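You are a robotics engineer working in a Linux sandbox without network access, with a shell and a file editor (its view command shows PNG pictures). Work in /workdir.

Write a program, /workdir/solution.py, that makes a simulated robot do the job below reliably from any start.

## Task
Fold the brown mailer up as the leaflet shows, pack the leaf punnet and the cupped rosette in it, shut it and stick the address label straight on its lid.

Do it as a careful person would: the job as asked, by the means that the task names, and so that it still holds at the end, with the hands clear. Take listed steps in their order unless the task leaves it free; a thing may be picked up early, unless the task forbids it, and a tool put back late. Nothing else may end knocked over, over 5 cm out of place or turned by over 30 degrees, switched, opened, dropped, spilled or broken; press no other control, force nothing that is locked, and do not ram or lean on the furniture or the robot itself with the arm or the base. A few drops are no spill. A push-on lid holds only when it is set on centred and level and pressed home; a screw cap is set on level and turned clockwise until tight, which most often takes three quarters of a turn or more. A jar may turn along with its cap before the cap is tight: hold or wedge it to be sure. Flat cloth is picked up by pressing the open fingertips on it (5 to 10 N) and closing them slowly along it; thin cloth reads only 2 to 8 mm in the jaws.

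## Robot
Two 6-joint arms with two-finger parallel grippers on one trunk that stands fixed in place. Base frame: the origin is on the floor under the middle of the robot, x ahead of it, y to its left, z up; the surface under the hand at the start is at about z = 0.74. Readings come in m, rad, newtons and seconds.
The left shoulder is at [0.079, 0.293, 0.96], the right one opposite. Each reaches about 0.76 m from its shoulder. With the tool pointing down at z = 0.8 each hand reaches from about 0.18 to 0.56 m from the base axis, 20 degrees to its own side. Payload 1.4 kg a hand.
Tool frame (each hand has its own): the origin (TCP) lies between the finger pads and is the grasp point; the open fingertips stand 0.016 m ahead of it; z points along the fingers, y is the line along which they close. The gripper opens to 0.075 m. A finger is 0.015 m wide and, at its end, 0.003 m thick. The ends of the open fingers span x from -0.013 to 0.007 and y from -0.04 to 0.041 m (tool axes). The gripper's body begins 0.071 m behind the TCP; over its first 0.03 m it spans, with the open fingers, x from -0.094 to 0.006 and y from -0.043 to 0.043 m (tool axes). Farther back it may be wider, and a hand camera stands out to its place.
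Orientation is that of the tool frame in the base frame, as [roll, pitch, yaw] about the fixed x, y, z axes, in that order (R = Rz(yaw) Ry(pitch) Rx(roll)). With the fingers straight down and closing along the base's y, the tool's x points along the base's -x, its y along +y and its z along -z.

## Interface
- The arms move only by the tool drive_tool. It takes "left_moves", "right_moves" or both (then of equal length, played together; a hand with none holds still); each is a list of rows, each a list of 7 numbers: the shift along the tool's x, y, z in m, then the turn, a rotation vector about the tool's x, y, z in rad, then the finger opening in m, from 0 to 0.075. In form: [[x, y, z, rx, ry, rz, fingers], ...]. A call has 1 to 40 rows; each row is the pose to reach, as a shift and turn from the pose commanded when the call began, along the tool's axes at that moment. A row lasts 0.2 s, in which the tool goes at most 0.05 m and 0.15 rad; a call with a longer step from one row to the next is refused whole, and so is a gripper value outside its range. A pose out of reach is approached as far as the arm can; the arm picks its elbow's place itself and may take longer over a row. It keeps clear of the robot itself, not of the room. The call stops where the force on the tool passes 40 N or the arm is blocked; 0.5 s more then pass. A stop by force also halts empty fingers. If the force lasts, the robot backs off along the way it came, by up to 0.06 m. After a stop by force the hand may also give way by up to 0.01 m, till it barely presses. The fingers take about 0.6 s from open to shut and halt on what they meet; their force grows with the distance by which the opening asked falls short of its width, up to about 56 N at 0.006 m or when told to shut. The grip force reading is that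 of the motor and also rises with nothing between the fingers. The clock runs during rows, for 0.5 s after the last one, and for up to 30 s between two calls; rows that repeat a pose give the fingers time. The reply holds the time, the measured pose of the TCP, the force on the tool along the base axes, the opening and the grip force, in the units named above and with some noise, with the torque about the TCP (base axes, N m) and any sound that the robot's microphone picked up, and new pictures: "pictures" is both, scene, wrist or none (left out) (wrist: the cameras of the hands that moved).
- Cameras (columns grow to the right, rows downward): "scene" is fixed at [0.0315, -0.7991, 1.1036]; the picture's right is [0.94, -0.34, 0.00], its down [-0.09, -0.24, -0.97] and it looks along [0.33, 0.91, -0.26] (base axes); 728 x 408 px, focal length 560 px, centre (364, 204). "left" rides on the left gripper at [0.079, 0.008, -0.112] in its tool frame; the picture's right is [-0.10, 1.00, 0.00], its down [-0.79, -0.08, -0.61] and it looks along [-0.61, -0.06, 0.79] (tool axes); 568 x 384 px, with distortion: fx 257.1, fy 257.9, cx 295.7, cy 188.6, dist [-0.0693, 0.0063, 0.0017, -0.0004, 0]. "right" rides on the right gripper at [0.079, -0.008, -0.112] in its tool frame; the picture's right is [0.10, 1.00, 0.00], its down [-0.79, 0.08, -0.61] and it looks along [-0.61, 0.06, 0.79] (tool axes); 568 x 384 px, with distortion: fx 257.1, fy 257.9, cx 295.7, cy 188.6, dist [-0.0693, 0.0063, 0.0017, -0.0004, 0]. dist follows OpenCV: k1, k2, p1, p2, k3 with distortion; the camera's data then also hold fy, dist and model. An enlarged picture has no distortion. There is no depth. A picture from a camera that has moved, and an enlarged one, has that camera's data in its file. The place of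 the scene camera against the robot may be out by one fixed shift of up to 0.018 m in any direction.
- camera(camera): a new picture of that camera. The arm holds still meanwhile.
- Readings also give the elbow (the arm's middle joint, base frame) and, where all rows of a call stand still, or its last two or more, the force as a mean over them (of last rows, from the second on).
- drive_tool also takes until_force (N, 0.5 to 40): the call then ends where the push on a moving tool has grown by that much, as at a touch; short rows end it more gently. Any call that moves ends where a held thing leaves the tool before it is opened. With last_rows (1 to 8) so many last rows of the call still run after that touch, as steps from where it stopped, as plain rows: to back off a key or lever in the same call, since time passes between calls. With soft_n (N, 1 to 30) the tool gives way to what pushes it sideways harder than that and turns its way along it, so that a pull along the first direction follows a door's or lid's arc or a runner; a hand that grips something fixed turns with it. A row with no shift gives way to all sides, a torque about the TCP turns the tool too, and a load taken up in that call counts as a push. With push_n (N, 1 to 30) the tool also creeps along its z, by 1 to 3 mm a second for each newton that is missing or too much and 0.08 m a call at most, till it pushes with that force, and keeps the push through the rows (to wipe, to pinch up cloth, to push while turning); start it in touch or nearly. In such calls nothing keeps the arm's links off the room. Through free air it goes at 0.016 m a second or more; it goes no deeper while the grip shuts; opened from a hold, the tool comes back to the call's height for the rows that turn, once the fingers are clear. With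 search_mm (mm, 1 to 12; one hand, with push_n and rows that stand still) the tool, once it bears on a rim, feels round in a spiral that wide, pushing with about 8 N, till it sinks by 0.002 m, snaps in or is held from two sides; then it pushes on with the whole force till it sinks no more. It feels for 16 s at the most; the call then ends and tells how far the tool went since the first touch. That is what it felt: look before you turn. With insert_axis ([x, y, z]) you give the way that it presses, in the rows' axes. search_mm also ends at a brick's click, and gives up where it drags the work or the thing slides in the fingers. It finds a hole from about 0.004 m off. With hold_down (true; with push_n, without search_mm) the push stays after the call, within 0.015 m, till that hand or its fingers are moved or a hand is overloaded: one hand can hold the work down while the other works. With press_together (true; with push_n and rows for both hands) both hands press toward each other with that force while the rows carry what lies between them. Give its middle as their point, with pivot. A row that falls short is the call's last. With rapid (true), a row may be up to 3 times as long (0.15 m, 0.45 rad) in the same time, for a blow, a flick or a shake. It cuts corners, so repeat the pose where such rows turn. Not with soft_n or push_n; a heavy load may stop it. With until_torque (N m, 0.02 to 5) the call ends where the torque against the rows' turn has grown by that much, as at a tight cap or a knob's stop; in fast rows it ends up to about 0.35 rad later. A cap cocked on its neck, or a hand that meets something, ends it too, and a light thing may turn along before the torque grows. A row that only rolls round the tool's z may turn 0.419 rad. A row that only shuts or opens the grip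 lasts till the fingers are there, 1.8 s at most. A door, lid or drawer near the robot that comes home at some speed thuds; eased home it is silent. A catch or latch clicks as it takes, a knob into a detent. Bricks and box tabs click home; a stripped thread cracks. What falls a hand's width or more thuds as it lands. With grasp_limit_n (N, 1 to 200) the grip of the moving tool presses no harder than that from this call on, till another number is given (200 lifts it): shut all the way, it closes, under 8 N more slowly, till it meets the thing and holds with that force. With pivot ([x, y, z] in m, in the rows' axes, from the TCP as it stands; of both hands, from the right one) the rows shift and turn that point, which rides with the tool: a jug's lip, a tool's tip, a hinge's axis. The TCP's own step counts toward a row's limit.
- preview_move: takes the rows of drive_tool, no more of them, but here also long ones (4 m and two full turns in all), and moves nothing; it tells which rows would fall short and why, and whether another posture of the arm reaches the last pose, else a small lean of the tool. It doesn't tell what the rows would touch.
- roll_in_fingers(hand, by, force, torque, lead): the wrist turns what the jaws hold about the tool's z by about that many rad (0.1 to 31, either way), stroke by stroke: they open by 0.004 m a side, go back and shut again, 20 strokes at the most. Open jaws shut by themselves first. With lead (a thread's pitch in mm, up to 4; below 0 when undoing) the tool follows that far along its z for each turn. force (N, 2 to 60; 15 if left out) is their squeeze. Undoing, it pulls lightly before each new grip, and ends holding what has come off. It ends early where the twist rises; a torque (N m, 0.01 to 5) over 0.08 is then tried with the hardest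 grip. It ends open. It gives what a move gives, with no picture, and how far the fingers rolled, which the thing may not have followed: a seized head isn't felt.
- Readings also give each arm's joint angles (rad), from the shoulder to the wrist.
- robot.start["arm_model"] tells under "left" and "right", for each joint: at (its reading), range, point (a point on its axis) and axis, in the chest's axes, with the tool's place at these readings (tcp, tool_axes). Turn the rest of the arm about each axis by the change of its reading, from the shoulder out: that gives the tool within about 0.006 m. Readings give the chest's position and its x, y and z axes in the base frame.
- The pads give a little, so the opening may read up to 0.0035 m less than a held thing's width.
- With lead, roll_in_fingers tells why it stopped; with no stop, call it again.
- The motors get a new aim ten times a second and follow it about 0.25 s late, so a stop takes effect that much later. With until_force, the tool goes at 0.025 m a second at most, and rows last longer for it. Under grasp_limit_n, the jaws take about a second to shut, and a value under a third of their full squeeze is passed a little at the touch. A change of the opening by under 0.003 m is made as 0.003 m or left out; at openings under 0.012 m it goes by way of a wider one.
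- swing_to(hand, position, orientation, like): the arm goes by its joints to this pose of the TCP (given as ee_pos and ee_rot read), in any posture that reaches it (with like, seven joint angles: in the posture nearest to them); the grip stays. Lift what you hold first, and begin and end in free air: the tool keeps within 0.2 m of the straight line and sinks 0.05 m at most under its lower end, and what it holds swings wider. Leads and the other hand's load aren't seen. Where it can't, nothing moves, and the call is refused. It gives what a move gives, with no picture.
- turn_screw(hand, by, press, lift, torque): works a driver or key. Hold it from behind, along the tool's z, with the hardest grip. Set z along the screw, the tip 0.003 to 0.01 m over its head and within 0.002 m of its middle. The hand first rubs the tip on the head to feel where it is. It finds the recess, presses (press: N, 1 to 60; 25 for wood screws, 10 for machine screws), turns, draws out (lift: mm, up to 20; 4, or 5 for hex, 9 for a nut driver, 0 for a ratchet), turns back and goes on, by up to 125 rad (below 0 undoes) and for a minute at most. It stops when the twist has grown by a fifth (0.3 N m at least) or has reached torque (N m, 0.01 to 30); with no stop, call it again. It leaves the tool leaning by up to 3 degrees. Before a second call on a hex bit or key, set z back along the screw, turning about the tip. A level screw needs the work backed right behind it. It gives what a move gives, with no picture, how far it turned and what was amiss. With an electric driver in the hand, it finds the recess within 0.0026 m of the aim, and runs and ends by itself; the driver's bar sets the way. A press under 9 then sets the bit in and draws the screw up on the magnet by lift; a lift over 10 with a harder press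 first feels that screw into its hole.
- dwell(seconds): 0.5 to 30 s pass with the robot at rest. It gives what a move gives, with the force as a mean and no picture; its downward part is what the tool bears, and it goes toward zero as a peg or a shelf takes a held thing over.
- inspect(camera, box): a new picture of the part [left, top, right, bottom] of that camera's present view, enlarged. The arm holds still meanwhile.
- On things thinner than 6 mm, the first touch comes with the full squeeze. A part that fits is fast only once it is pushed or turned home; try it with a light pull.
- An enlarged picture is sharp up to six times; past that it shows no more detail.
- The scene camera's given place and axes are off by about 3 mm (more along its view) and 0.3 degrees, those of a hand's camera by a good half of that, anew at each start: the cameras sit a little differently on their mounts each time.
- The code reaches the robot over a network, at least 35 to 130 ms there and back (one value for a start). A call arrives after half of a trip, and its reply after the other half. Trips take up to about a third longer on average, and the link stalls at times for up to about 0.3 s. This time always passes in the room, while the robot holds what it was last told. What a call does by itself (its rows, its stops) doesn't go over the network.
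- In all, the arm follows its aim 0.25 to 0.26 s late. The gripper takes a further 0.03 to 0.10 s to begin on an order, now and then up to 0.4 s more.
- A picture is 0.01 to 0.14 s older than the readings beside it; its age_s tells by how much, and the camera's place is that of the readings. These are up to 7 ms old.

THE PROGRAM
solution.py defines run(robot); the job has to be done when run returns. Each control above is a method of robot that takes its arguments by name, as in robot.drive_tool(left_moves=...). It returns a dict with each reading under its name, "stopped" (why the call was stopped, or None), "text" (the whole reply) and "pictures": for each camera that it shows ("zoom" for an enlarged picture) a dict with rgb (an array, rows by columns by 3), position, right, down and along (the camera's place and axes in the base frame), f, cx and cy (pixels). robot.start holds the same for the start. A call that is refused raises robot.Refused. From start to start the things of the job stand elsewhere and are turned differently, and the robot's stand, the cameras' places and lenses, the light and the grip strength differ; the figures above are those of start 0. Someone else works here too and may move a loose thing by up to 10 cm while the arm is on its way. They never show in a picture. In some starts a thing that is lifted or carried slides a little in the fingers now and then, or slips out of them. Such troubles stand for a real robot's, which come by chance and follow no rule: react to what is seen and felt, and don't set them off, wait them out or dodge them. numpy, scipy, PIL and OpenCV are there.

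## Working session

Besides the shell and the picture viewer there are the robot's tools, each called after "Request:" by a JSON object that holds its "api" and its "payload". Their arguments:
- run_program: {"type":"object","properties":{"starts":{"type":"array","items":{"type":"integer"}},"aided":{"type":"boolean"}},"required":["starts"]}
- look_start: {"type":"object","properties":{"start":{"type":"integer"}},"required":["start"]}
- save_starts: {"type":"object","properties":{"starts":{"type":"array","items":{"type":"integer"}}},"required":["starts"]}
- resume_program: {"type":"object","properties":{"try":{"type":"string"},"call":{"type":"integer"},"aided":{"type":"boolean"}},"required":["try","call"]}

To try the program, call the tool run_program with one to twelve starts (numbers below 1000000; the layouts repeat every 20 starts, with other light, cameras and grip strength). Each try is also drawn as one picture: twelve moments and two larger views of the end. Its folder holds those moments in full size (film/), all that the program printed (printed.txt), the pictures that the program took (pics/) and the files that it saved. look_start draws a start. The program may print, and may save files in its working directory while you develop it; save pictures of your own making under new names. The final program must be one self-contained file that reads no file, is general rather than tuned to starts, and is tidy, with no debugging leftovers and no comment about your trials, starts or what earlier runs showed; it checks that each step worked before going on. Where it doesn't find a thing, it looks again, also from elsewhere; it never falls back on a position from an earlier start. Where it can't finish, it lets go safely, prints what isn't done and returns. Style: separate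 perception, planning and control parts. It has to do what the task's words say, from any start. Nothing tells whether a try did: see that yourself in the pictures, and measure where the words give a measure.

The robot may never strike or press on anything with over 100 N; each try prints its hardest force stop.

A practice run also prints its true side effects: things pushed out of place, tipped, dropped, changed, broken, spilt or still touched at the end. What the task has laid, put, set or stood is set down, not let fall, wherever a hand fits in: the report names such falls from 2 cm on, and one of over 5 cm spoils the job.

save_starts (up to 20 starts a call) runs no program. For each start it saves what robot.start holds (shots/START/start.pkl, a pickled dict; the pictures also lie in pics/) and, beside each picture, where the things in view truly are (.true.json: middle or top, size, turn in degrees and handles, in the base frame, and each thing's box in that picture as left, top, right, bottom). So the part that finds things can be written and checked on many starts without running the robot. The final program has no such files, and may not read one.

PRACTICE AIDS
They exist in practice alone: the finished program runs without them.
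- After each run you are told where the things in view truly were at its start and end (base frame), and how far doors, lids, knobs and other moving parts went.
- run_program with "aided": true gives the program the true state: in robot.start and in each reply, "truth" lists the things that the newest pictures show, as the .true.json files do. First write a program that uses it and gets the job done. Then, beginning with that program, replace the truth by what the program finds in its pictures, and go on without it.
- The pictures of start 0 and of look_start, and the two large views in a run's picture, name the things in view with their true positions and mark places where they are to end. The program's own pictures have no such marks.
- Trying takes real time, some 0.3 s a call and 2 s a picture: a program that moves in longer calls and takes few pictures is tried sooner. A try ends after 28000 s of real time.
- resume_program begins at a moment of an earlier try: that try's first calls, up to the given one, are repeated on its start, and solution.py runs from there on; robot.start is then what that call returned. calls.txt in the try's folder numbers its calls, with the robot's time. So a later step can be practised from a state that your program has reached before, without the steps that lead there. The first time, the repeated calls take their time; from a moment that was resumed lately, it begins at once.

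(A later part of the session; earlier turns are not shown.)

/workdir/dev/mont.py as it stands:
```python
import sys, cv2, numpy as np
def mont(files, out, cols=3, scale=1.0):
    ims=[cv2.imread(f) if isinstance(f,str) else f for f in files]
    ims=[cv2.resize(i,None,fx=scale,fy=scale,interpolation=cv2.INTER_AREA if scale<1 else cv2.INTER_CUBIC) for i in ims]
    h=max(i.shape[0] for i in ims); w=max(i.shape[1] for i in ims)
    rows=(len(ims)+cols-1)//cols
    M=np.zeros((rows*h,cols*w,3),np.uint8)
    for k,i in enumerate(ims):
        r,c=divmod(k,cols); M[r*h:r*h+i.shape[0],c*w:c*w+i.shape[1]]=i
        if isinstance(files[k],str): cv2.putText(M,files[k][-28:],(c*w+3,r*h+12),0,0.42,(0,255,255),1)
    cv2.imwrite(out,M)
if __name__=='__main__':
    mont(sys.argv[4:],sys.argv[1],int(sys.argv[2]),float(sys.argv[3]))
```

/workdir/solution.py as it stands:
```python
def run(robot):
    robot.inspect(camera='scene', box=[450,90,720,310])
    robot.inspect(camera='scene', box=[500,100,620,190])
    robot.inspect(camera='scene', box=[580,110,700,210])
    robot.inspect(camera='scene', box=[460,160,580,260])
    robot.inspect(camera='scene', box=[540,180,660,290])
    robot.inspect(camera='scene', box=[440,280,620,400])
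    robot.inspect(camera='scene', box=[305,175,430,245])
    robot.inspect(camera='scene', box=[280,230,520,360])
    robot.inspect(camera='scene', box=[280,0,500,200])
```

View /workdir/dev/a.png

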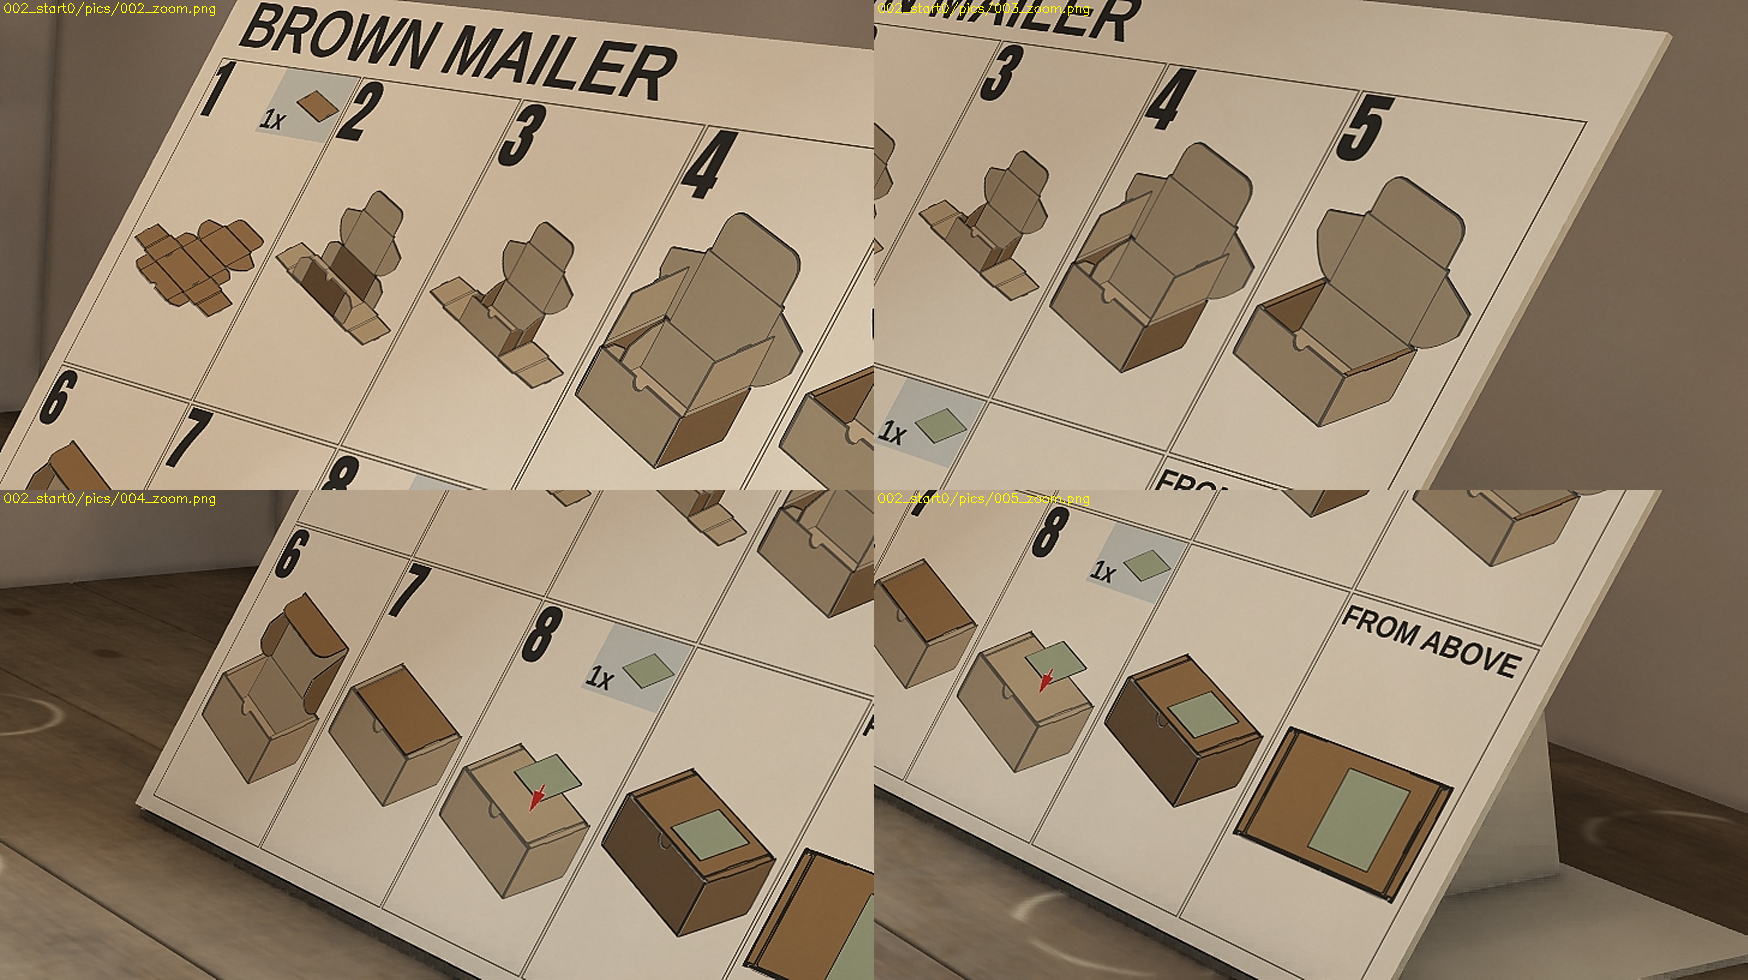

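View /workdir/dev/b.png

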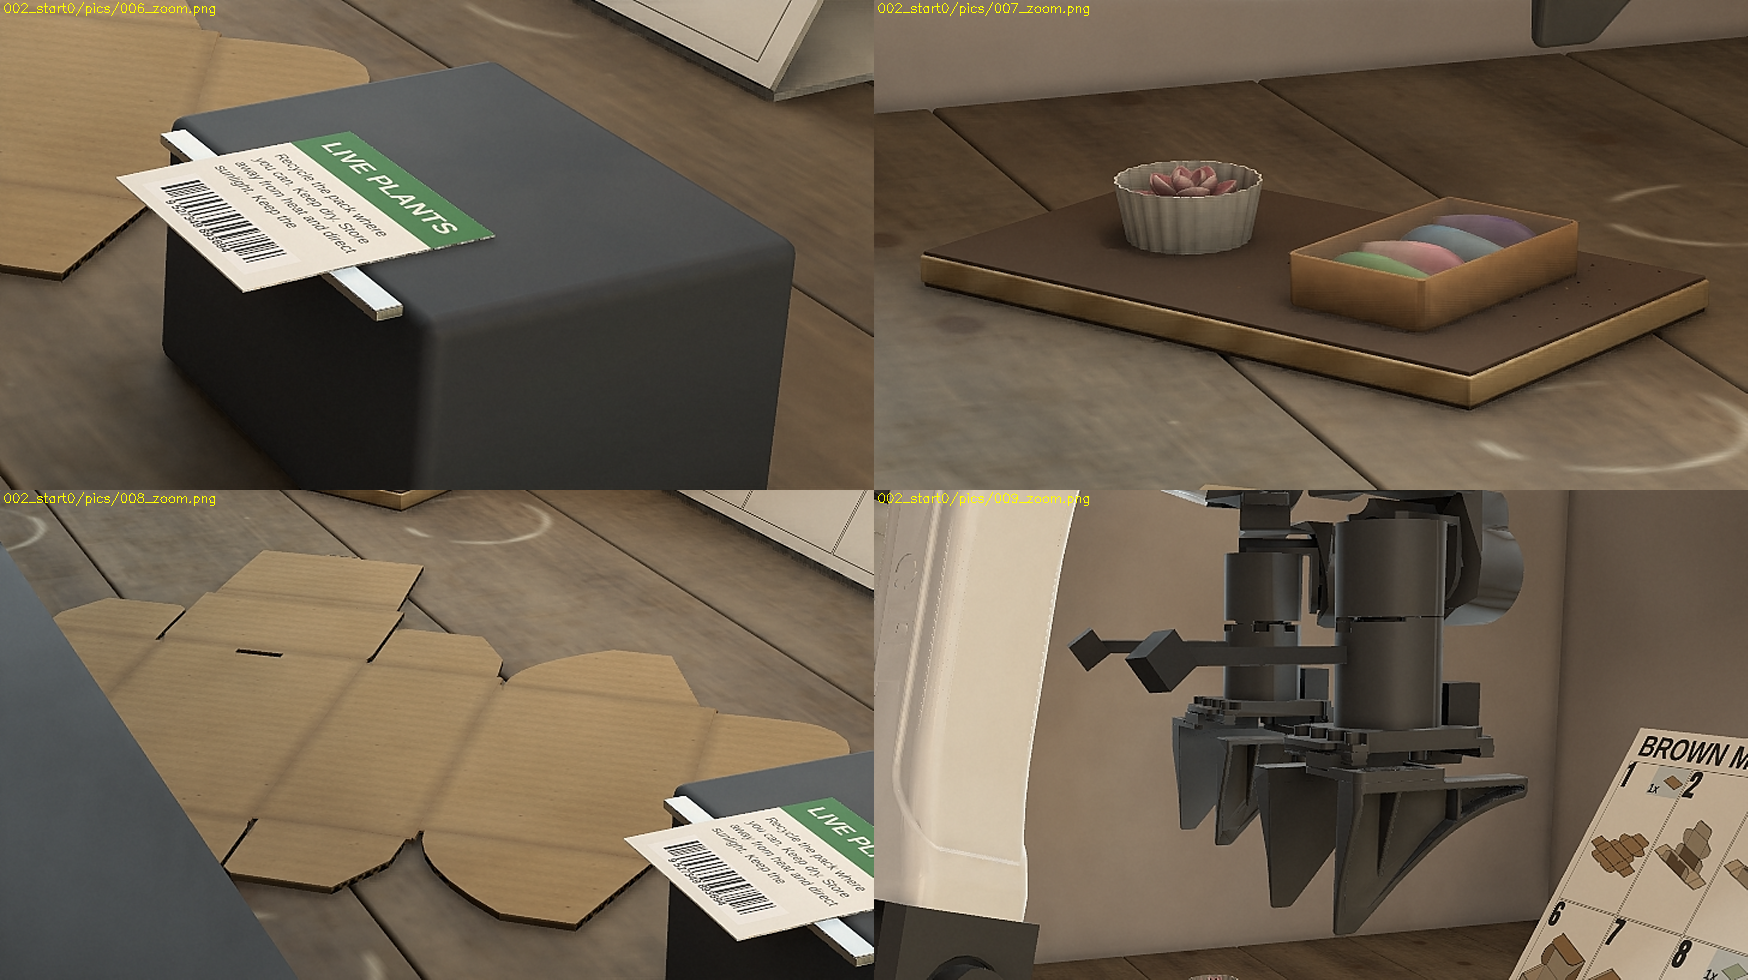

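```bash
cd /workdir; pip list 2>/dev/null | head -40; which gcc g++ cc; python3 - <<'E'
import json,glob,numpy as np,collections
D=collections.defaultdict(lambda: collections.defaultdict(list))
for s in range(20):
    T={}
    for c in ('scene','left','right'):
        for t in json.load(open(f'shots/{s}/pics/000_{c}.true.json'))['things']: T[t['name']]=t
    m=T['brown mailer']; c=np.array(m['centre'])
    b=T.get('brown mailer back wall') or T.get('brown mailer lid'); 
    far=T.get('brown mailer tuck flap') or T.get('brown mailer lid')
    d=np.array(far['centre'])-c
    a=np.arctan2(d[1],d[0])-np.pi/2
    R=np.array([[np.cos(a),-np.sin(a),0],[np.sin(a),np.cos(a),0],[0,0,1]])
    for n,t in T.items():
        if n.startswith('brown mailer '):
            for k in ('centre','pivot','top'):
                if k in t: D[n][k].append(R.T@(np.array(t[k])-c))
            if 'handles' in t: D[n]['h'].append(R.T@(np.array(t['handles'][0])-c))
            if 'axis' in t: D[n]['axis'].append(R.T@np.array(t['axis'])/1000)
            if 'shut_open' in t: D[n]['so'].append(np.array(t['shut_open'])/1000)
        elif n in('label feeder','small brown potting board'): print(s,t)
np.set_printoptions(precision=1,suppress=True)
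for n in sorted(D):
    print(n, len(D[n]['centre']), {k:(np.mean(v,0)*1000).round(1).tolist() for k,v in D[n].items() if len(v)}, 'sd', np.std(D[n]['centre'] or D[n]['top'],0)*1000)
E
python3 - <<'E'
import pickle
for s in range(20):
    d=pickle.load(open(f'/workdir/shots/{s}/start.pkl','rb'))
    p=d['pictures']
    print(s,d['left_ee_pos'],d['right_ee_pos'],d['chest position'],p['scene']['position'],p['scene']['f'],p['scene']['rgb'].shape,p['left']['f'],p['left']['rgb'].shape,p['left']['cx'],p['left']['dist'][:2],p['right']['f'], d['arm_model']['left']['point'][0])
E
```

```text
0 [0.351, 0.1814, 0.9545] [0.3092, -0.1227, 0.9551] [-0.0, 0.0001, 0.9599] [ 0.0315 -0.7991  1.1036] 560.5 (408, 728, 3) 257.1 (384, 568, 3) 295.7 [-0.0693  0.0063] 257.1 [0.06, 0.3, -0.0409]
1 [0.3094, 0.122, 0.9548] [0.3478, -0.184, 0.9543] [0.0001, -0.0001, 0.96] [ 0.257  -0.8939  1.1738] 555.3 (408, 728, 3) 257.1 (384, 568, 3) 295.7 [-0.0693  0.0063] 257.1 [0.06, 0.3, -0.0409]
2 [0.3234, 0.2288, 0.954] [0.268, -0.0443, 0.9542] [0.0, 0.0001, 0.9601] [ 0.1677 -0.8091  1.0959] 560.5 (408, 728, 3) 257.1 (384, 568, 3) 295.7 [-0.0693  0.0063] 257.1 [0.06, 0.3, -0.0409]
3 [0.288, 0.1718, 0.9914] [0.3141, -0.1075, 0.9546] [-0.0, 0.0001, 0.9601] [-0.031  -1.0417  1.3488] 560.5 (408, 728, 3) 257.1 (384, 568, 3) 295.7 [-0.0693  0.0063] 257.1 [0.06, 0.3, -0.0409]
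4 [0.3231, 0.0915, 0.9543] [0.3266, -0.2208, 1.0] [-0.0001, 0.0, 0.9598] [ 0.0914 -0.9101  1.2247] 552.5 (408, 728, 3) 257.1 (384, 568, 3) 295.7 [-0.0693  0.0063] 257.1 [0.06, 0.3, -0.0409]
5 [0.3037, 0.136, 0.9549] [0.3158, -0.1021, 0.9551] [-0.0, 0.0001, 0.96] [ 0.1829 -0.0384  1.794 ] 387.4 (408, 728, 3) 257.1 (384, 568, 3) 295.7 [-0.0693  0.0063] 257.1 [0.06, 0.3, -0.0409]
6 [0.2669, 0.0625, 0.9555] [0.3545, -0.1705, 0.9549] [-0.0, 0.0, 0.9601] [-0.0759 -0.8088  1.1552] 560.5 (408, 728, 3) 257.1 (384, 568, 3) 295.7 [-0.0693  0.0063] 257.1 [0.06, 0.3, -0.0409]
7 [0.2965, 0.4077, 0.9523] [0.3298, -0.2154, 0.9881] [0.0001, 0.0, 0.96] [0.1692 0.2902 1.7602] 506.9 (408, 728, 3) 257.1 (384, 568, 3) 295.7 [-0.0693  0.0063] 257.1 [0.06, 0.3, -0.0409]
8 [0.3511, 0.1816, 0.9543] [0.3215, -0.0898, 0.9545] [-0.0, 0.0001, 0.9602] [-0.0058 -0.6507  1.2404] 560.5 (408, 728, 3) 257.1 (384, 568, 3) 295.7 [-0.0693  0.0063] 257.1 [0.06, 0.3, -0.0409]
9 [0.3305, 0.2199, 0.9537] [0.2528, -0.0971, 1.0134] [0.0001, 0.0, 0.9598] [ 0.1117 -0.8318  1.2059] 560.5 (408, 728, 3) 257.1 (384, 568, 3) 295.7 [-0.0693  0.0063] 257.1 [0.06, 0.3, -0.0409]
10 [0.3449, 0.1964, 0.9557] [0.3033, -0.1356, 0.9943] [-0.0001, -0.0001, 0.9601] [ 0.0771 -0.7526  1.2146] 560.5 (408, 728, 3) 257.1 (384, 568, 3) 295.7 [-0.0693  0.0063] 257.1 [0.06, 0.3, -0.0409]
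11 [0.2139, 0.616, 0.9548] [0.2683, -0.0069, 0.9551] [-0.0001, -0.0001, 0.9601] [ 0.3736 -0.7024  1.1209] 560.5 (408, 728, 3) 257.1 (384, 568, 3) 295.7 [-0.0693  0.0063] 257.1 [0.06, 0.3, -0.0409]
12 [0.3101, 0.1192, 0.9898] [0.353, -0.1742, 0.9547] [-0.0001, -0.0, 0.9598] [ 0.0055 -0.8477  1.1544] 560.5 (408, 728, 3) 257.1 (384, 568, 3) 295.7 [-0.0693  0.0063] 257.1 [0.06, 0.3, -0.0409]
13 [0.3124, 0.2401, 1.0074] [0.2691, 0.0063, 0.9553] [0.0002, 0.0001, 0.9598] [ 0.2765 -0.7248  1.186 ] 560.5 (408, 728, 3) 257.1 (384, 568, 3) 295.7 [-0.0693  0.0063] 257.1 [0.06, 0.3, -0.0409]
14 [0.3429, 0.3542, 0.9544] [0.2701, 0.019, 0.9559] [0.0, 0.0002, 0.9601] [ 0.0434 -0.7114  1.1981] 560.5 (408, 728, 3) 257.1 (384, 568, 3) 295.7 [-0.0693  0.0063] 257.1 [0.06, 0.3, -0.0409]
15 [0.2698, 0.4556, 1.0173] [0.2563, -0.4693, 1.003] [-0.0001, -0.0, 0.9598] [ 0.0893 -0.8563  1.1364] 560.5 (408, 728, 3) 257.1 (384, 568, 3) 295.7 [-0.0693  0.0063] 257.1 [0.06, 0.3, -0.0409]
16 [0.3199, 0.0923, 0.9557] [0.3431, -0.1938, 0.9539] [0.0, 0.0001, 0.9599] [-0.088  -0.214   2.0531] 560.5 (408, 728, 3) 257.1 (384, 568, 3) 295.7 [-0.0693  0.0063] 257.1 [0.06, 0.3, -0.0409]
17 [0.3538, 0.1743, 0.9544] [0.2571, -0.0833, 1.0049] [-0.0001, -0.0001, 0.9601] [ 0.4477 -1.2147  1.2879] 560.5 (408, 728, 3) 257.1 (384, 568, 3) 295.7 [-0.0693  0.0063] 257.1 [0.06, 0.3, -0.0409]
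18 [0.3302, 0.341, 0.977] [0.2676, 0.034, 0.9559] [0.0, -0.0001, 0.9603] [ 0.0967 -0.7369  1.1762] 560.5 (408, 728, 3) 257.1 (384, 568, 3) 295.7 [-0.0693  0.0063] 257.1 [0.06, 0.3, -0.0409]
19 [0.269, 0.0528, 0.9556] [0.3193, -0.2291, 0.954] [-0.0002, -0.0001, 0.96] [ 0.3639 -0.9729  1.1664] 560.5 (408, 728, 3) 257.1 (384, 568, 3) 295.7 [-0.0693  0.0063] 257.1 [0.06, 0.3, -0.0409]which: no gcc in (/usr/local/sbin:/usr/local/bin:/usr/sbin:/usr/bin:/sbin:/bin)
which: no g++ in (/usr/local/sbin:/usr/local/bin:/usr/sbin:/usr/bin:/sbin:/bin)
which: no cc in (/usr/local/sbin:/usr/local/bin:/usr/sbin:/usr/bin:/sbin:/bin)
Traceback (most recent call last):
  File "<stdin>", line 10, in <module>
TypeError: 'NoneType' object is not subscriptable
```

```bash
cd /workdir; python3 dev/mont.py dev/a.png 4 0.8 $(for i in 1 2 3 5 7 11 13 17; do echo shots/$i/pics/000_right.png shots/$i/pics/000_left.png; done)
```

```text
(no output)
```

View /workdir/dev/a.png

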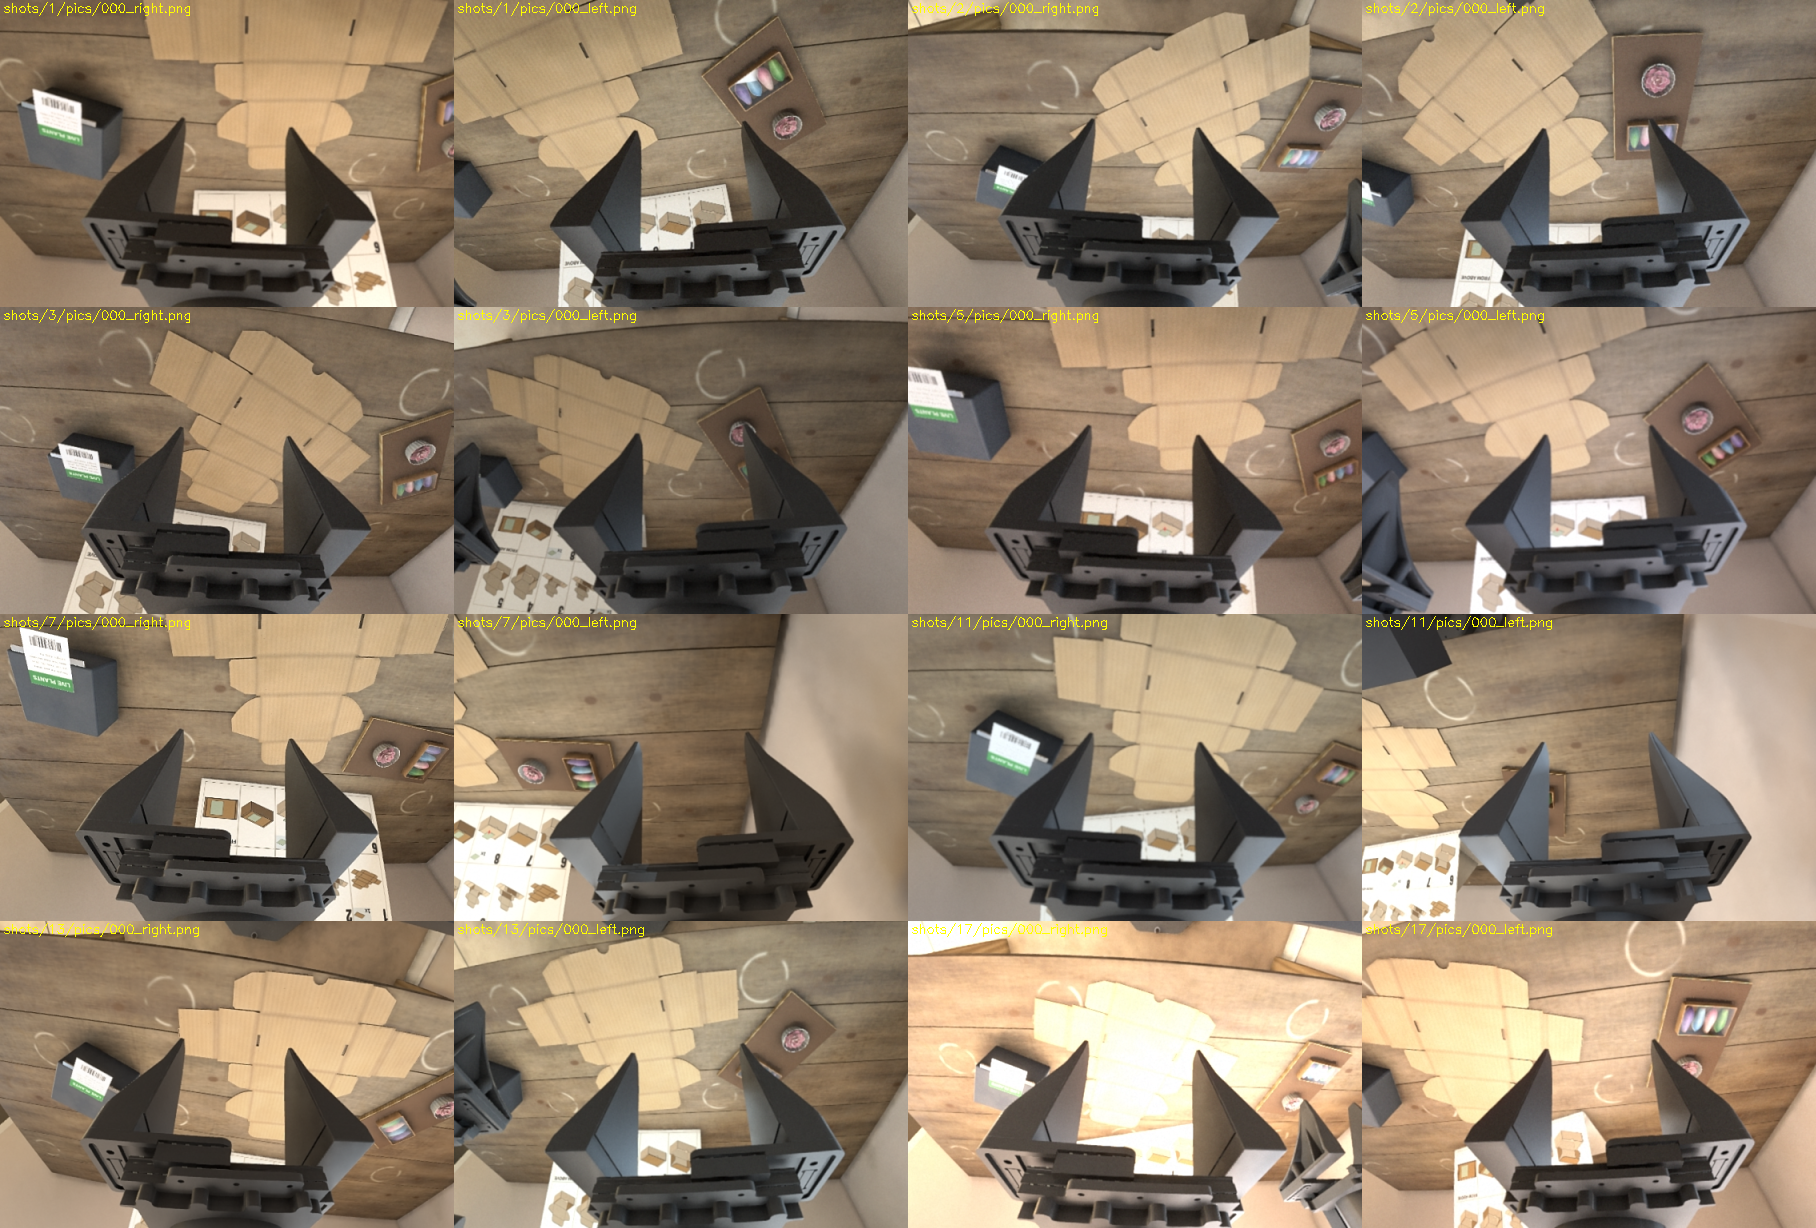

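```bash
cd /workdir; python3 -m pip list 2>/dev/null | head -40; python3 - <<'E'
import json,glob,numpy as np,collections
D=collections.defaultdict(lambda: collections.defaultdict(list))
for s in range(20):
    T={}
    for c in ('scene','left','right'):
        for t in json.load(open(f'shots/{s}/pics/000_{c}.true.json'))['things']: T[t['name']]=t
    m=T['brown mailer']; c=np.array(m['centre'])
    P=[t for n,t in T.items() if 'axis' in t]
    a=np.radians(m['yaw'])
    far=T.get('brown mailer tuck flap') or T.get('brown mailer lid')
    if far:
        d=np.array(far['centre'])-c
        a=np.arctan2(d[1],d[0])-np.pi/2
    R=np.array([[np.cos(a),-np.sin(a),0],[np.sin(a),np.cos(a),0],[0,0,1]])
    for n,t in T.items():
        if n.startswith('brown mailer '):
            for k in ('centre','pivot','top'):
                if k in t: D[n][k].append(R.T@(np.array(t[k])-c))
            if 'handles' in t: D[n]['h'].append(R.T@(np.array(t['handles'][0])-c))
            if 'axis' in t: D[n]['axis'].append(R.T@np.array(t['axis'])/1000)
            if 'shut_open' in t: D[n]['so'].append(np.array(t['shut_open'])/1000)
        elif n in('label feeder','small brown potting board') and s in(2,15): print(s,t)
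np.set_printoptions(precision=1,suppress=True)
for n in sorted(D):
    print(n[13:], len(D[n]['centre']), {k:(np.mean(v,0)*1000).round(1).tolist() for k,v in D[n].items() if len(v)}, 'sd', np.std(D[n]['centre'] or D[n]['top'],0)*1000)
E
```

```text
2 {'name': 'small brown potting board', 'centre': [0.395, 0.317, 0.746], 'size': [0.13, 0.22, 0.012], 'yaw': 88.0, 'tilt': 0, 'foot_top_z': [0.74, 0.752], 'box': [435, 95, 582, 217]}
15 {'name': 'label feeder', 'centre': [0.465, -0.387, 0.777], 'size': [0.12, 0.118, 0.075], 'yaw': -126.0, 'tilt': 0, 'foot_top_z': [0.74, 0.815], 'box': [301, 146, 361, 241]}
15 {'name': 'small brown potting board', 'centre': [0.52, 0.231, 0.746], 'size': [0.13, 0.22, 0.012], 'yaw': 178.0, 'tilt': 0, 'foot_top_z': [0.74, 0.752], 'box': [554, 188, 603, 237]}
back wall 14 {'centre': [-0.0, 80.7, 0.0], 'pivot': [0.1, 48.9, 0.0], 'axis': [1.0, 0.0, 0.0], 'so': [90.0, 0.0]} sd [0.7 0.5 0. ]
front wall 12 {'centre': [0.1, -80.2, 0.0], 'pivot': [0.0, -48.9, 0.0], 'axis': [-1.0, -0.0, 0.0], 'so': [90.0, 0.0]} sd [0.6 0.3 0. ]
inside 0 {'top': [-0.1, 4.1, 2.0]} sd [0.3 0.3 0. ]
left back ear 12 {'centre': [-101.6, 78.9, 0.0], 'pivot': [-80.1, 81.1, 0.0], 'h': [-117.1, 75.1, 0.0], 'axis': [-0.0, 1.0, 0.0], 'so': [90.0, 0.0]} sd [0.5 0.7 0. ]
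left front ear 10 {'centre': [-101.4, -79.2, 0.0], 'pivot': [-79.9, -81.7, 0.0], 'h': [-116.8, -75.5, 0.0], 'axis': [-0.0, 1.0, 0.0], 'so': [90.0, 0.0]} sd [0.3 0.7 0. ]
left inner wall 16 {'centre': [-183.7, -0.1, 0.0], 'pivot': [-153.1, -0.1, 0.0], 'h': [-207.3, -0.3, 0.0], 'axis': [-0.0, 1.0, 0.0], 'so': [90.0, 0.0]} sd [0.4 1.1 0. ]
left lid wing 4 {'centre': [-95.6, 159.1, 0.0], 'pivot': [-72.5, 157.7, 0.0], 'h': [-118.4, 167.8, 0.0], 'axis': [-0.0, 1.0, 0.0], 'so': [90.0, 0.0]} sd [0.5 0.3 0. ]
left outer wall 15 {'centre': [-115.2, -0.2, 0.0], 'pivot': [-83.3, -0.0, 0.0], 'axis': [-0.0, 1.0, 0.0], 'so': [90.0, 0.0]} sd [0.4 0.7 0. ]
left wall top 17 {'centre': [-149.8, -0.2, 0.0], 'pivot': [-146.3, -0.1, 0.0], 'axis': [-0.0, 1.0, 0.0], 'so': [90.0, 0.0]} sd [0.4 0.9 0. ]
lid 5 {'centre': [-0.0, 159.0, 0.0], 'pivot': [0.0, 111.6, 0.0], 'axis': [1.0, 0.0, 0.0], 'so': [90.0, 0.0]} sd [0.2 0.3 0. ]
right back ear 15 {'centre': [101.1, 79.1, 0.0], 'pivot': [79.9, 81.3, 0.0], 'h': [116.9, 75.2, 0.0], 'axis': [-0.0, -1.0, 0.0], 'so': [90.0, 0.0]} sd [0.6 0.5 0. ]
right front ear 18 {'centre': [101.4, -78.8, 0.0], 'pivot': [79.9, -81.2, 0.0], 'h': [116.9, -75.2, 0.0], 'axis': [0.0, -1.0, 0.0], 'so': [90.0, 0.0]} sd [0.5 0.5 0. ]
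right inner wall 16 {'centre': [183.9, 0.2, 0.0], 'pivot': [153.0, 0.1, 0.0], 'h': [207.1, 0.2, 0.0], 'axis': [-0.0, -1.0, 0.0], 'so': [90.0, 0.0]} sd [0.4 0.7 0. ]
right lid wing 11 {'centre': [94.9, 159.0, 0.0], 'pivot': [72.0, 157.8, 0.0], 'h': [117.8, 168.0, 0.0], 'axis': [0.0, -1.0, 0.0], 'so': [90.0, 0.0]} sd [0.8 0.4 0. ]
right outer wall 20 {'centre': [115.0, 0.0, 0.0], 'pivot': [83.3, 0.1, 0.0], 'axis': [0.0, -1.0, 0.0], 'so': [90.0, 0.0]} sd [0.4 0.6 0. ]
right wall top 19 {'centre': [149.9, 0.2, 0.0], 'pivot': [146.3, 0.1, 0.0], 'axis': [0.0, -1.0, 0.0], 'so': [90.0, 0.0]} sd [0.4 0.6 0. ]
tuck flap 2 {'centre': [0.0, 234.4, 0.0], 'pivot': [-0.4, 206.4, 0.0], 'h': [-0.2, 254.4, 0.0], 'axis': [1.0, 0.0, 0.0], 'so': [90.0, 0.0]} sd [0.  0.4 0. ]
```

```bash
cd /workdir
cat > dev/kin.py <<'E'
import numpy as np
from scipy.spatial.transform import Rotation as Rot

def rot(axis, a):
    axis=np.asarray(axis,float); axis=axis/np.linalg.norm(axis)
    K=np.array([[0,-axis[2],axis[1]],[axis[2],0,-axis[0]],[-axis[1],axis[0],0]])
    return np.eye(3)+np.sin(a)*K+(1-np.cos(a))*K@K
def pose(R,p):
    T=np.eye(4); T[:3,:3]=R; T[:3,3]=p; return T
def inv(T):
    return pose(T[:3,:3].T,-T[:3,:3].T@T[:3,3])
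def rpy(r): return Rot.from_euler('xyz',r).as_matrix()
def rotvec(R): return Rot.from_matrix(R).as_rotvec()
def expm(v): return Rot.from_rotvec(v).as_matrix()
DOWN=np.diag([-1.,1,-1])
def read_pose(r,h): return pose(rpy(r[h+'_ee_rot']),r[h+'_ee_pos'])
E
cat > dev/e1.py <<'E'
import pickle
class Ctl:
    def __init__(s,robot):
        s.r=robot; s.last=robot.start
        s.cmd={h:read_pose(robot.start,h) for h in('left','right')}
        s.g={h:0.075 for h in s.cmd}; s.log=[]
    def go(s,T,g=None,v=0.04,w=0.12,hold=0,**kw):
        n=1
        for h,t in T.items():
            D=inv(s.cmd[h])@t
            n=max(n,int(np.ceil(np.linalg.norm(D[:3,3])/v)),int(np.ceil(np.linalg.norm(rotvec(D[:3,:3]))/w)))
        a={}
        for h,t in T.items():
            if g is not None: s.g[h]=g
            D=inv(s.cmd[h])@t; rv=rotvec(D[:3,:3])
            rows=[list(D[:3,3]*k/n)+list(rv*k/n)+[s.g[h]] for k in range(1,n+1)]
            a[h+'_moves']=[[float(x) for x in r] for r in rows+[rows[-1]]*hold]
            s.cmd[h]=t
        s.last=s.r.drive_tool(**a,**kw)
        for h in T:
            E=read_pose(s.last,h)
            print(h,'t',s.last['time'],'err mm',((E[:3,3]-s.cmd[h][:3,3])*1000).round(1),'deg',np.degrees(rotvec(E[:3,:3]@s.cmd[h][:3,:3].T)).round(1),'F',s.last[h+'_contact_force'],s.last['stopped'])
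        s.log.append((dict(s.cmd),s.last))
        return s.last
def run(robot):
    c=Ctl(robot)
    print([t for t in robot.start['truth']][:1] if isinstance(robot.start['truth'],list) else robot.start['truth'].keys())
    Z=[0,0,1]
    r=c.go({'left':pose(DOWN,[0.3,0.35,1.0]),'right':pose(DOWN,[0.26,-0.05,0.95])},pictures='both')
    print(r['text']); print([k for k in r])
    for b in ([60,0,300,160],[240,0,480,160]):
        robot.inspect(camera='right',box=b)
    r=robot.preview_move(right_moves=[[0,0,0,0,0,0,0.075],[-0.5,0,0,0,0,0,0.075]]); print(r)
    c.go({'right':pose(rot([0,1,0],0.3)@DOWN,[0.35,-0.05,0.95])},pictures='wrist')
    for b in ([60,0,300,160],[240,0,480,160]):
        robot.inspect(camera='right',box=b)
    c.go({'right':pose(rot([0,1,0],0.3)@DOWN,[0.44,-0.05,0.92])},pictures='wrist')
    for b in ([60,0,300,160],[240,0,480,160]):
        robot.inspect(camera='right',box=b)
    c.go({'right':pose(rot([0,1,0],0.3)@DOWN,[0.50,-0.05,0.9])},pictures='wrist')
    for b in ([60,0,300,160],[240,0,480,160]):
        robot.inspect(camera='right',box=b)
    # gripper portraits from the scene camera
    for yaw,g in ((0,0.075),(-1.57,0.075),(-1.57,0.0),(1.2,0.0)):
        r=c.go({'right':pose(rot(Z,yaw)@DOWN,[0.36,-0.33,0.92])},g=g,hold=3,pictures='both')
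        p=r['pictures']['scene']; E=read_pose(r,'right')
        d=E[:3,3]+[0,0,0.06]-p['position']; x=p['cx']+p['f']*(d@p['right'])/(d@p['along']); y=p['cy']+p['f']*(d@p['down'])/(d@p['along'])
        robot.inspect(camera='scene',box=[int(x-160),max(0,int(y-90)),int(x+160),int(y+90)])
        d=E[:3,3]+[0,0,0.005]-p['position']; x=p['cx']+p['f']*(d@p['right'])/(d@p['along']); y=p['cy']+p['f']*(d@p['down'])/(d@p['along'])
        robot.inspect(camera='scene',box=[int(x-60),int(y-34),int(x+60),int(y+34)])
    pickle.dump(c.log,open('log.pkl','wb'))
E
cat dev/kin.py dev/e1.py > solution.py
```

```text
(no output)
```

Request:
{"api": "run_program", "payload": {"starts": [13], "aided": true}}

```text
start 13: the program ran to its end; ended at 20 s after 25 calls; force stops 0; side effects: none; picture: runs/003_start13/film.png
truly, at the start (base frame, m): brown mailer middle [0.354, 0.104, 0.741], turned -87.0 degrees; leaf punnet middle [0.504, 0.366, 0.76], turned 53.0 degrees; brown mailer inside top [0.358, 0.105, 0.743], turned -87.0 degrees; cupped rosette middle [0.424, 0.427, 0.763], turned 53.0 degrees; address label middle [0.445, -0.249, 0.815], turned -119.0 degrees; brown mailer right front ear middle [0.281, -0.001, 0.741], turned to -0.0 degrees (shut 90.0, open 0.0); brown mailer right outer wall middle [0.361, -0.01, 0.741], turned to -0.0 degrees (shut 90.0, open 0.0); brown mailer right wall top middle [0.363, -0.045, 0.741], turned to -0.0 degrees (shut 90.0, open 0.0); brown mailer front wall middle [0.274, 0.1, 0.741], turned to 0.0 degrees (shut 90.0, open 0.0); brown mailer right inner wall middle [0.365, -0.079, 0.741], turned to -0.0 degrees (shut 90.0, open 0.0); brown mailer right back ear middle [0.439, 0.008, 0.741], turned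 to 0.0 degrees (shut 90.0, open 0.0); brown mailer left wall top middle [0.345, 0.254, 0.741], turned to -0.0 degrees (shut 90.0, open 0.0); brown mailer left outer wall middle [0.347, 0.219, 0.741], turned to -0.0 degrees (shut 90.0, open 0.0); brown mailer left inner wall middle [0.343, 0.288, 0.741], turned to -0.0 degrees (shut 90.0, open 0.0); brown mailer left front ear middle [0.269, 0.201, 0.741], turned to -0.0 degrees (shut 90.0, open 0.0); brown mailer back wall middle [0.434, 0.109, 0.741], turned to -0.0 degrees (shut 90.0, open 0.0)
truly, at the end (base frame, m): brown mailer middle [0.354, 0.104, 0.741], turned -87.0 degrees; leaf punnet middle [0.504, 0.366, 0.76], turned 53.0 degrees; brown mailer inside top [0.358, 0.105, 0.743], turned -87.0 degrees; cupped rosette middle [0.424, 0.427, 0.763], turned 53.0 degrees; address label middle [0.445, -0.249, 0.815], turned -119.0 degrees; brown mailer left inner wall middle [0.343, 0.288, 0.741], turned to -0.0 degrees (shut 90.0, open 0.0); brown mailer left wall top middle [0.345, 0.254, 0.741], turned to -0.0 degrees (shut 90.0, open 0.0); brown mailer left outer wall middle [0.347, 0.219, 0.741], turned to -0.0 degrees (shut 90.0, open 0.0); brown mailer left front ear middle [0.269, 0.201, 0.741], turned to -0.0 degrees (shut 90.0, open 0.0); small brown potting board middle [0.464, 0.396, 0.746], turned 53.0 degrees; brown mailer left back ear middle [0.426, 0.21, 0.741], turned to 0.0 degrees (shut 90.0, open 0.0); label feeder middle [0.487, -0.272, 0.777], turned -119.0 degrees; brown mailer front wall middle [0.274, 0.1, 0.741], turned to 0.0 degrees (shut 90.0, open 0.0); brown mailer left lid wing middle [0.507, 0.209, 0.741], turned to 0.0 degrees (shut 90.0, open 0.0); brown mailer right inner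 wall middle [0.365, -0.079, 0.741], turned to -0.0 degrees (shut 90.0, open 0.0); brown mailer back wall middle [0.434, 0.109, 0.741], turned to -0.0 degrees (shut 90.0, open 0.0)
truly, parts that move: brown mailer right front ear turns from 90 (shut) to 0 (open) degrees: -0 at the start, -0 to -0 on the way, -0 at the end; brown mailer right outer wall turns from 90 (shut) to 0 (open) degrees: -0 at the start, -0 to -0 on the way, -0 at the end; brown mailer right wall top turns from 90 (shut) to 0 (open) degrees: -0 at the start, -0 to -0 on the way, -0 at the end; brown mailer front wall turns from 90 (shut) to 0 (open) degrees: 0 at the start, 0 to 0 on the way, 0 at the end; brown mailer right inner wall turns from 90 (shut) to 0 (open) degrees: -0 at the start, -0 to -0 on the way, -0 at the end; brown mailer right back ear turns from 90 (shut) to 0 (open) degrees: 0 at the start, 0 to 0 on the way, 0 at the end; brown mailer left wall top turns from 90 (shut) to 0 (open) degrees: -0 at the start, -0 to -0 on the way, -0 at the end; brown mailer left outer wall turns from 90 (shut) to 0 (open) degrees: -0 at the start, -0 to -0 on the way, -0 at the end
, 0.741], 'now': -0.0, 'shut_open': [90.0, 0.0]}, {'name': 'brown mailer right inner wall', 'centre': [0.365, -0.079, 0.741], 'handles': [[0.366, -0.102, 0.741]], 'moves': 'turns', 'axis': [-1.0, -0.06, 0.0], 'pivot': [0.363, -0.048, 0.741], 'now': -0.0, 'shut_open': [90.0, 0.0]}, {'name': 'brown mailer right outer wall', 'centre': [0.361, -0.01, 0.741], 'moves': 'turns', 'axis': [-1.0, -0.06, 0.0], 'pivot': [0.359, 0.021, 0.741], 'now': -0.0, 'shut_open': [90.0, 0.0]}, {'name': 'brown mailer front wall', 'centre': [0.274, 0.1, 0.741], 'moves': 'turns', 'axis': [-0.06, 1.0, 0.0], 'pivot': [0.305, 0.101, 0.741], 'now':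 0.0, 'shut_open': [90.0, 0.0]}, {'name': 'brown mailer left inner wall', 'centre': [0.343, 0.288, 0.741], 'handles': [[0.341, 0.311, 0.741]], 'moves': 'turns', 'axis': [1.0, 0.06, 0.0], 'pivot': [0.345, 0.257, 0.741], 'now': -0.0, 'shut_open': [90.0, 0.0]}, {'name': 'brown mailer right back ear', 'centre': [0.439, 0.008, 0.741], 'handles': [[0.436, -0.008, 0.741]], 'moves': 'turns', 'axis': [-1.0, -0.06, 0.0], 'pivot': [0.44, 0.03, 0.741], 'now': 0.0, 'shut_open': [90.0, 0.0]}, {'name': 'brown mailer left wall top', 'centre': [0.345, 0.254, 0.741], 'moves': 'turns', 'axis': [1.0, 0.06, 0.0], 'pivot': [0.345, 0.25, 0.741], 'now': -0.0, 'shut_open': [90.0, 0.0]}, {'name': 'brown mailer left outer wall', 'centre': [0.347, 0.219, 0.741], 'moves': 'turns', 'axis': [1.0, 0.06, 0.0], 'pivot': [0.349, 0.188, 0.741], 'now': -0.0, 'shut_open': [90.0, 0.0]}, {'name': 'brown mailer left front ear', 'centre': [0.269, 0.201, 0.741], 'handles': [[0.272, 0.217, 0.741]], 'moves': 'turns', 'axis': [1.0, 0.06, 0.0], 'pivot': [0.268, 0.179, 0.741], 'now': -0.0, 'shut_open': [90.0, 0.0]}, {'name': 'small brown potting board', 'centre': [0.464, 0.396, 0.746], 'size': [0.13, 0.22, 0.012], 'yaw': 53.0, 'tilt': 0, 'foot_top_z': [0.74, 0.752]}], 'pictures': {}}
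right t 2.6 err mm [-17.8   4.6  -4. ] deg [ 0.8 -8.6 -0.9] F [-3.9, -2.4, -2.3] None
right t 3.5 err mm [-99.    7.5  24.4] deg [ 1.9 -9.1 -0.3] F [-3.6, -3.0, -1.3] None
right t 4.4 err mm [-149.3    6.    41.2] deg [ 2.3 -9.5 -0.6] F [-5.7, -2.6, -2.1] None
right t 7.3 err mm [-158.9   -0.3   28.3] deg [ 0.2 -5.5 -0.7] F [1.4, 0.0, 1.1] None
right t 11.4 err mm [-156.1   -5.1   26.5] deg [-0.6 -6.4  1.3] F [1.5, 0.5, 1.2] None
right t 13.3 err mm [-156.5   -4.7   26.3] deg [-0.6 -6.2  0.9] F [1.5, 0.3, 0.4] None
right t 19.4 err mm [-1.55e+02 -1.00e-01  2.70e+01] deg [ 1.5 -6.8 -1.4] F [1.3, -0.8, 1.0] None
```

```bash
cd /workdir; R=runs/003_start13; cut -c1-700 $R/printed.txt | head -40; ls $R $R/pics | grep -v json | tr '\n' ' '; P=$R/pics; python3 dev/mont.py dev/a.png 3 1.0 $(ls $P/*_zoom.png | head -8) $(ls $P/*right.png | sed -n 2p);  python3 dev/mont.py dev/b.png 3 0.85 $(ls $P/*_zoom.png | tail -8)
```

```text
[{'name': 'brown mailer', 'centre': [0.354, 0.104, 0.741], 'size': [0.166, 0.098, 0.003], 'yaw': -87.0, 'tilt': 0, 'foot_top_z': [0.74, 0.743]}]
left t 1.3 err mm [ 0.2 -2.2 -0.1] deg [-0.3  0.9  1.4] F [1.9, -0.3, 0.6] None
right t 1.3 err mm [-3.9  3.2 -2.4] deg [-0.7  1.5 -0.5] F [1.6, 2.9, 1.1] None
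time: 1.3
left_ee_pos: [0.3002, 0.3478, 0.9999]
left_ee_rot: [-3.137, -0.016, -3.117]
left_contact_force: [1.9, -0.3, 0.6]
left_moment: [0.01, 0.03, 0.02]
left_grip_width: 0.0749
left_grip_force: 0.3
left_joint angles: [-0.171, 0.077, 0.0, 1.669, 1.412, 1.569, -0.147]
left_elbow: [0.0999, 0.307, 1.223]
right_ee_pos: [0.2561, -0.0468, 0.9476]
right_ee_rot: [-3.129, -0.026, 3.133]
right_contact_force: [1.6, 2.9, 1.1]
right_moment: [0.0, 0.02, -0.07]
right_grip_width: 0.0749
right_grip_force: 0.0
right_joint angles: [0.806, 0.323, 0.0, 1.583, 1.262, 1.56, 0.815]
right_elbow: [0.132, -0.2251, 1.2099]
left joints allow a turn about the tool's z of: [1.92, -2.269]
right joints allow a turn about the tool's z of: [1.222, -2.967]
chest position: [0.0002, 0.0001, 0.9598]
chest axes: [[1.0, 0.0, 0.0], [0.0, 1.0, 0.0], [0.0, 0.0, 1.0]]
['stopped', 'text', 'time', 'left_ee_pos', 'left_ee_rot', 'left_contact_force', 'left_moment', 'left_grip_width', 'left_grip_force', 'left_joint angles', 'left_elbow', 'right_ee_pos', 'right_ee_rot', 'right_contact_force', 'right_moment', 'right_grip_width', 'right_grip_force', 'right_joint angles', 'right_elbow', "left joints allow a turn about the tool's z of", "right joints allow a turn about the tool's z of", 'chest position', 'chest axes', 'truth', 'pictures']
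{'stopped': None, 'text': 'right hand would fall short: row 2 (row 2: joint 4 at its end (1 is at the shoulder); short by 0.352 m and 0.0 rad; no clear posture reaches the last pose from here)', 'right hand would fall short': 'row 2 (row 2: joint 4 at its end (1 is at the shoulder); short by 0.352 m and 0.0 rad; no clear posture reaches the last pose from here)', 'truth': [{'name': 'brown mailer', 'centre': [0.354, 0.104, 0.741], 'size': [0.166, 0.098, 0.003], 'yaw': -87.0, 'tilt': 0, 'foot_top_z': [0.74, 0.743]}, {'name': 'leaf punnet', 'centre': [0.504, 0.366, 0.76], 'size': [0.085, 0.052, 0.017], 'yaw': 53.0, 'tilt': 0, 'foot_top_z': [0.752, 0.769]}, {'name': 'brown mailer inside', 'top':
right t 2.6 err mm [-17.8   4.6  -4. ] deg [ 0.8 -8.6 -0.9] F [-3.9, -2.4, -2.3] None
right t 3.5 err mm [-99.    7.5  24.4] deg [ 1.9 -9.1 -0.3] F [-3.6, -3.0, -1.3] None
right t 4.4 err mm [-149.3    6.    41.2] deg [ 2.3 -9.5 -0.6] F [-5.7, -2.6, -2.1] None
right t 7.3 err mm [-158.9   -0.3   28.3] deg [ 0.2 -5.5 -0.7] F [1.4, 0.0, 1.1] None
right t 11.4 err mm [-156.1   -5.1   26.5] deg [-0.6 -6.4  1.3] F [1.5, 0.5, 1.2] None
right t 13.3 err mm [-156.5   -4.7   26.3] deg [-0.6 -6.2  0.9] F [1.5, 0.3, 0.4] None
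right t 19.4 err mm [-1.55e+02 -1.00e-01  2.70e+01] deg [ 1.5 -6.8 -1.4] F [1.3, -0.8, 1.0] None
runs/003_start13: calls.txt film film.png log.pkl pics printed.txt solution.py  runs/003_start13/pics: 000_left.png 000_right.png 000_scene.png 001_left.png 001_right.png 001_scene.png 002_zoom.png 003_zoom.png 005_right.png 006_zoom.png 007_zoom.png 008_right.png 009_zoom.png 010_zoom.png 011_right.png 012_zoom.png 013_zoom.png 014_right.png 014_scene.png 015_zoom.png 016_zoom.png 017_right.png 017_scene.png 018_zoom.png 019_zoom.png 020_right.png 020_scene.png 021_zoom.png 022_zoom.png 023_right.png 023_scene.png 024_zoom.png 025_zoom.png 
```

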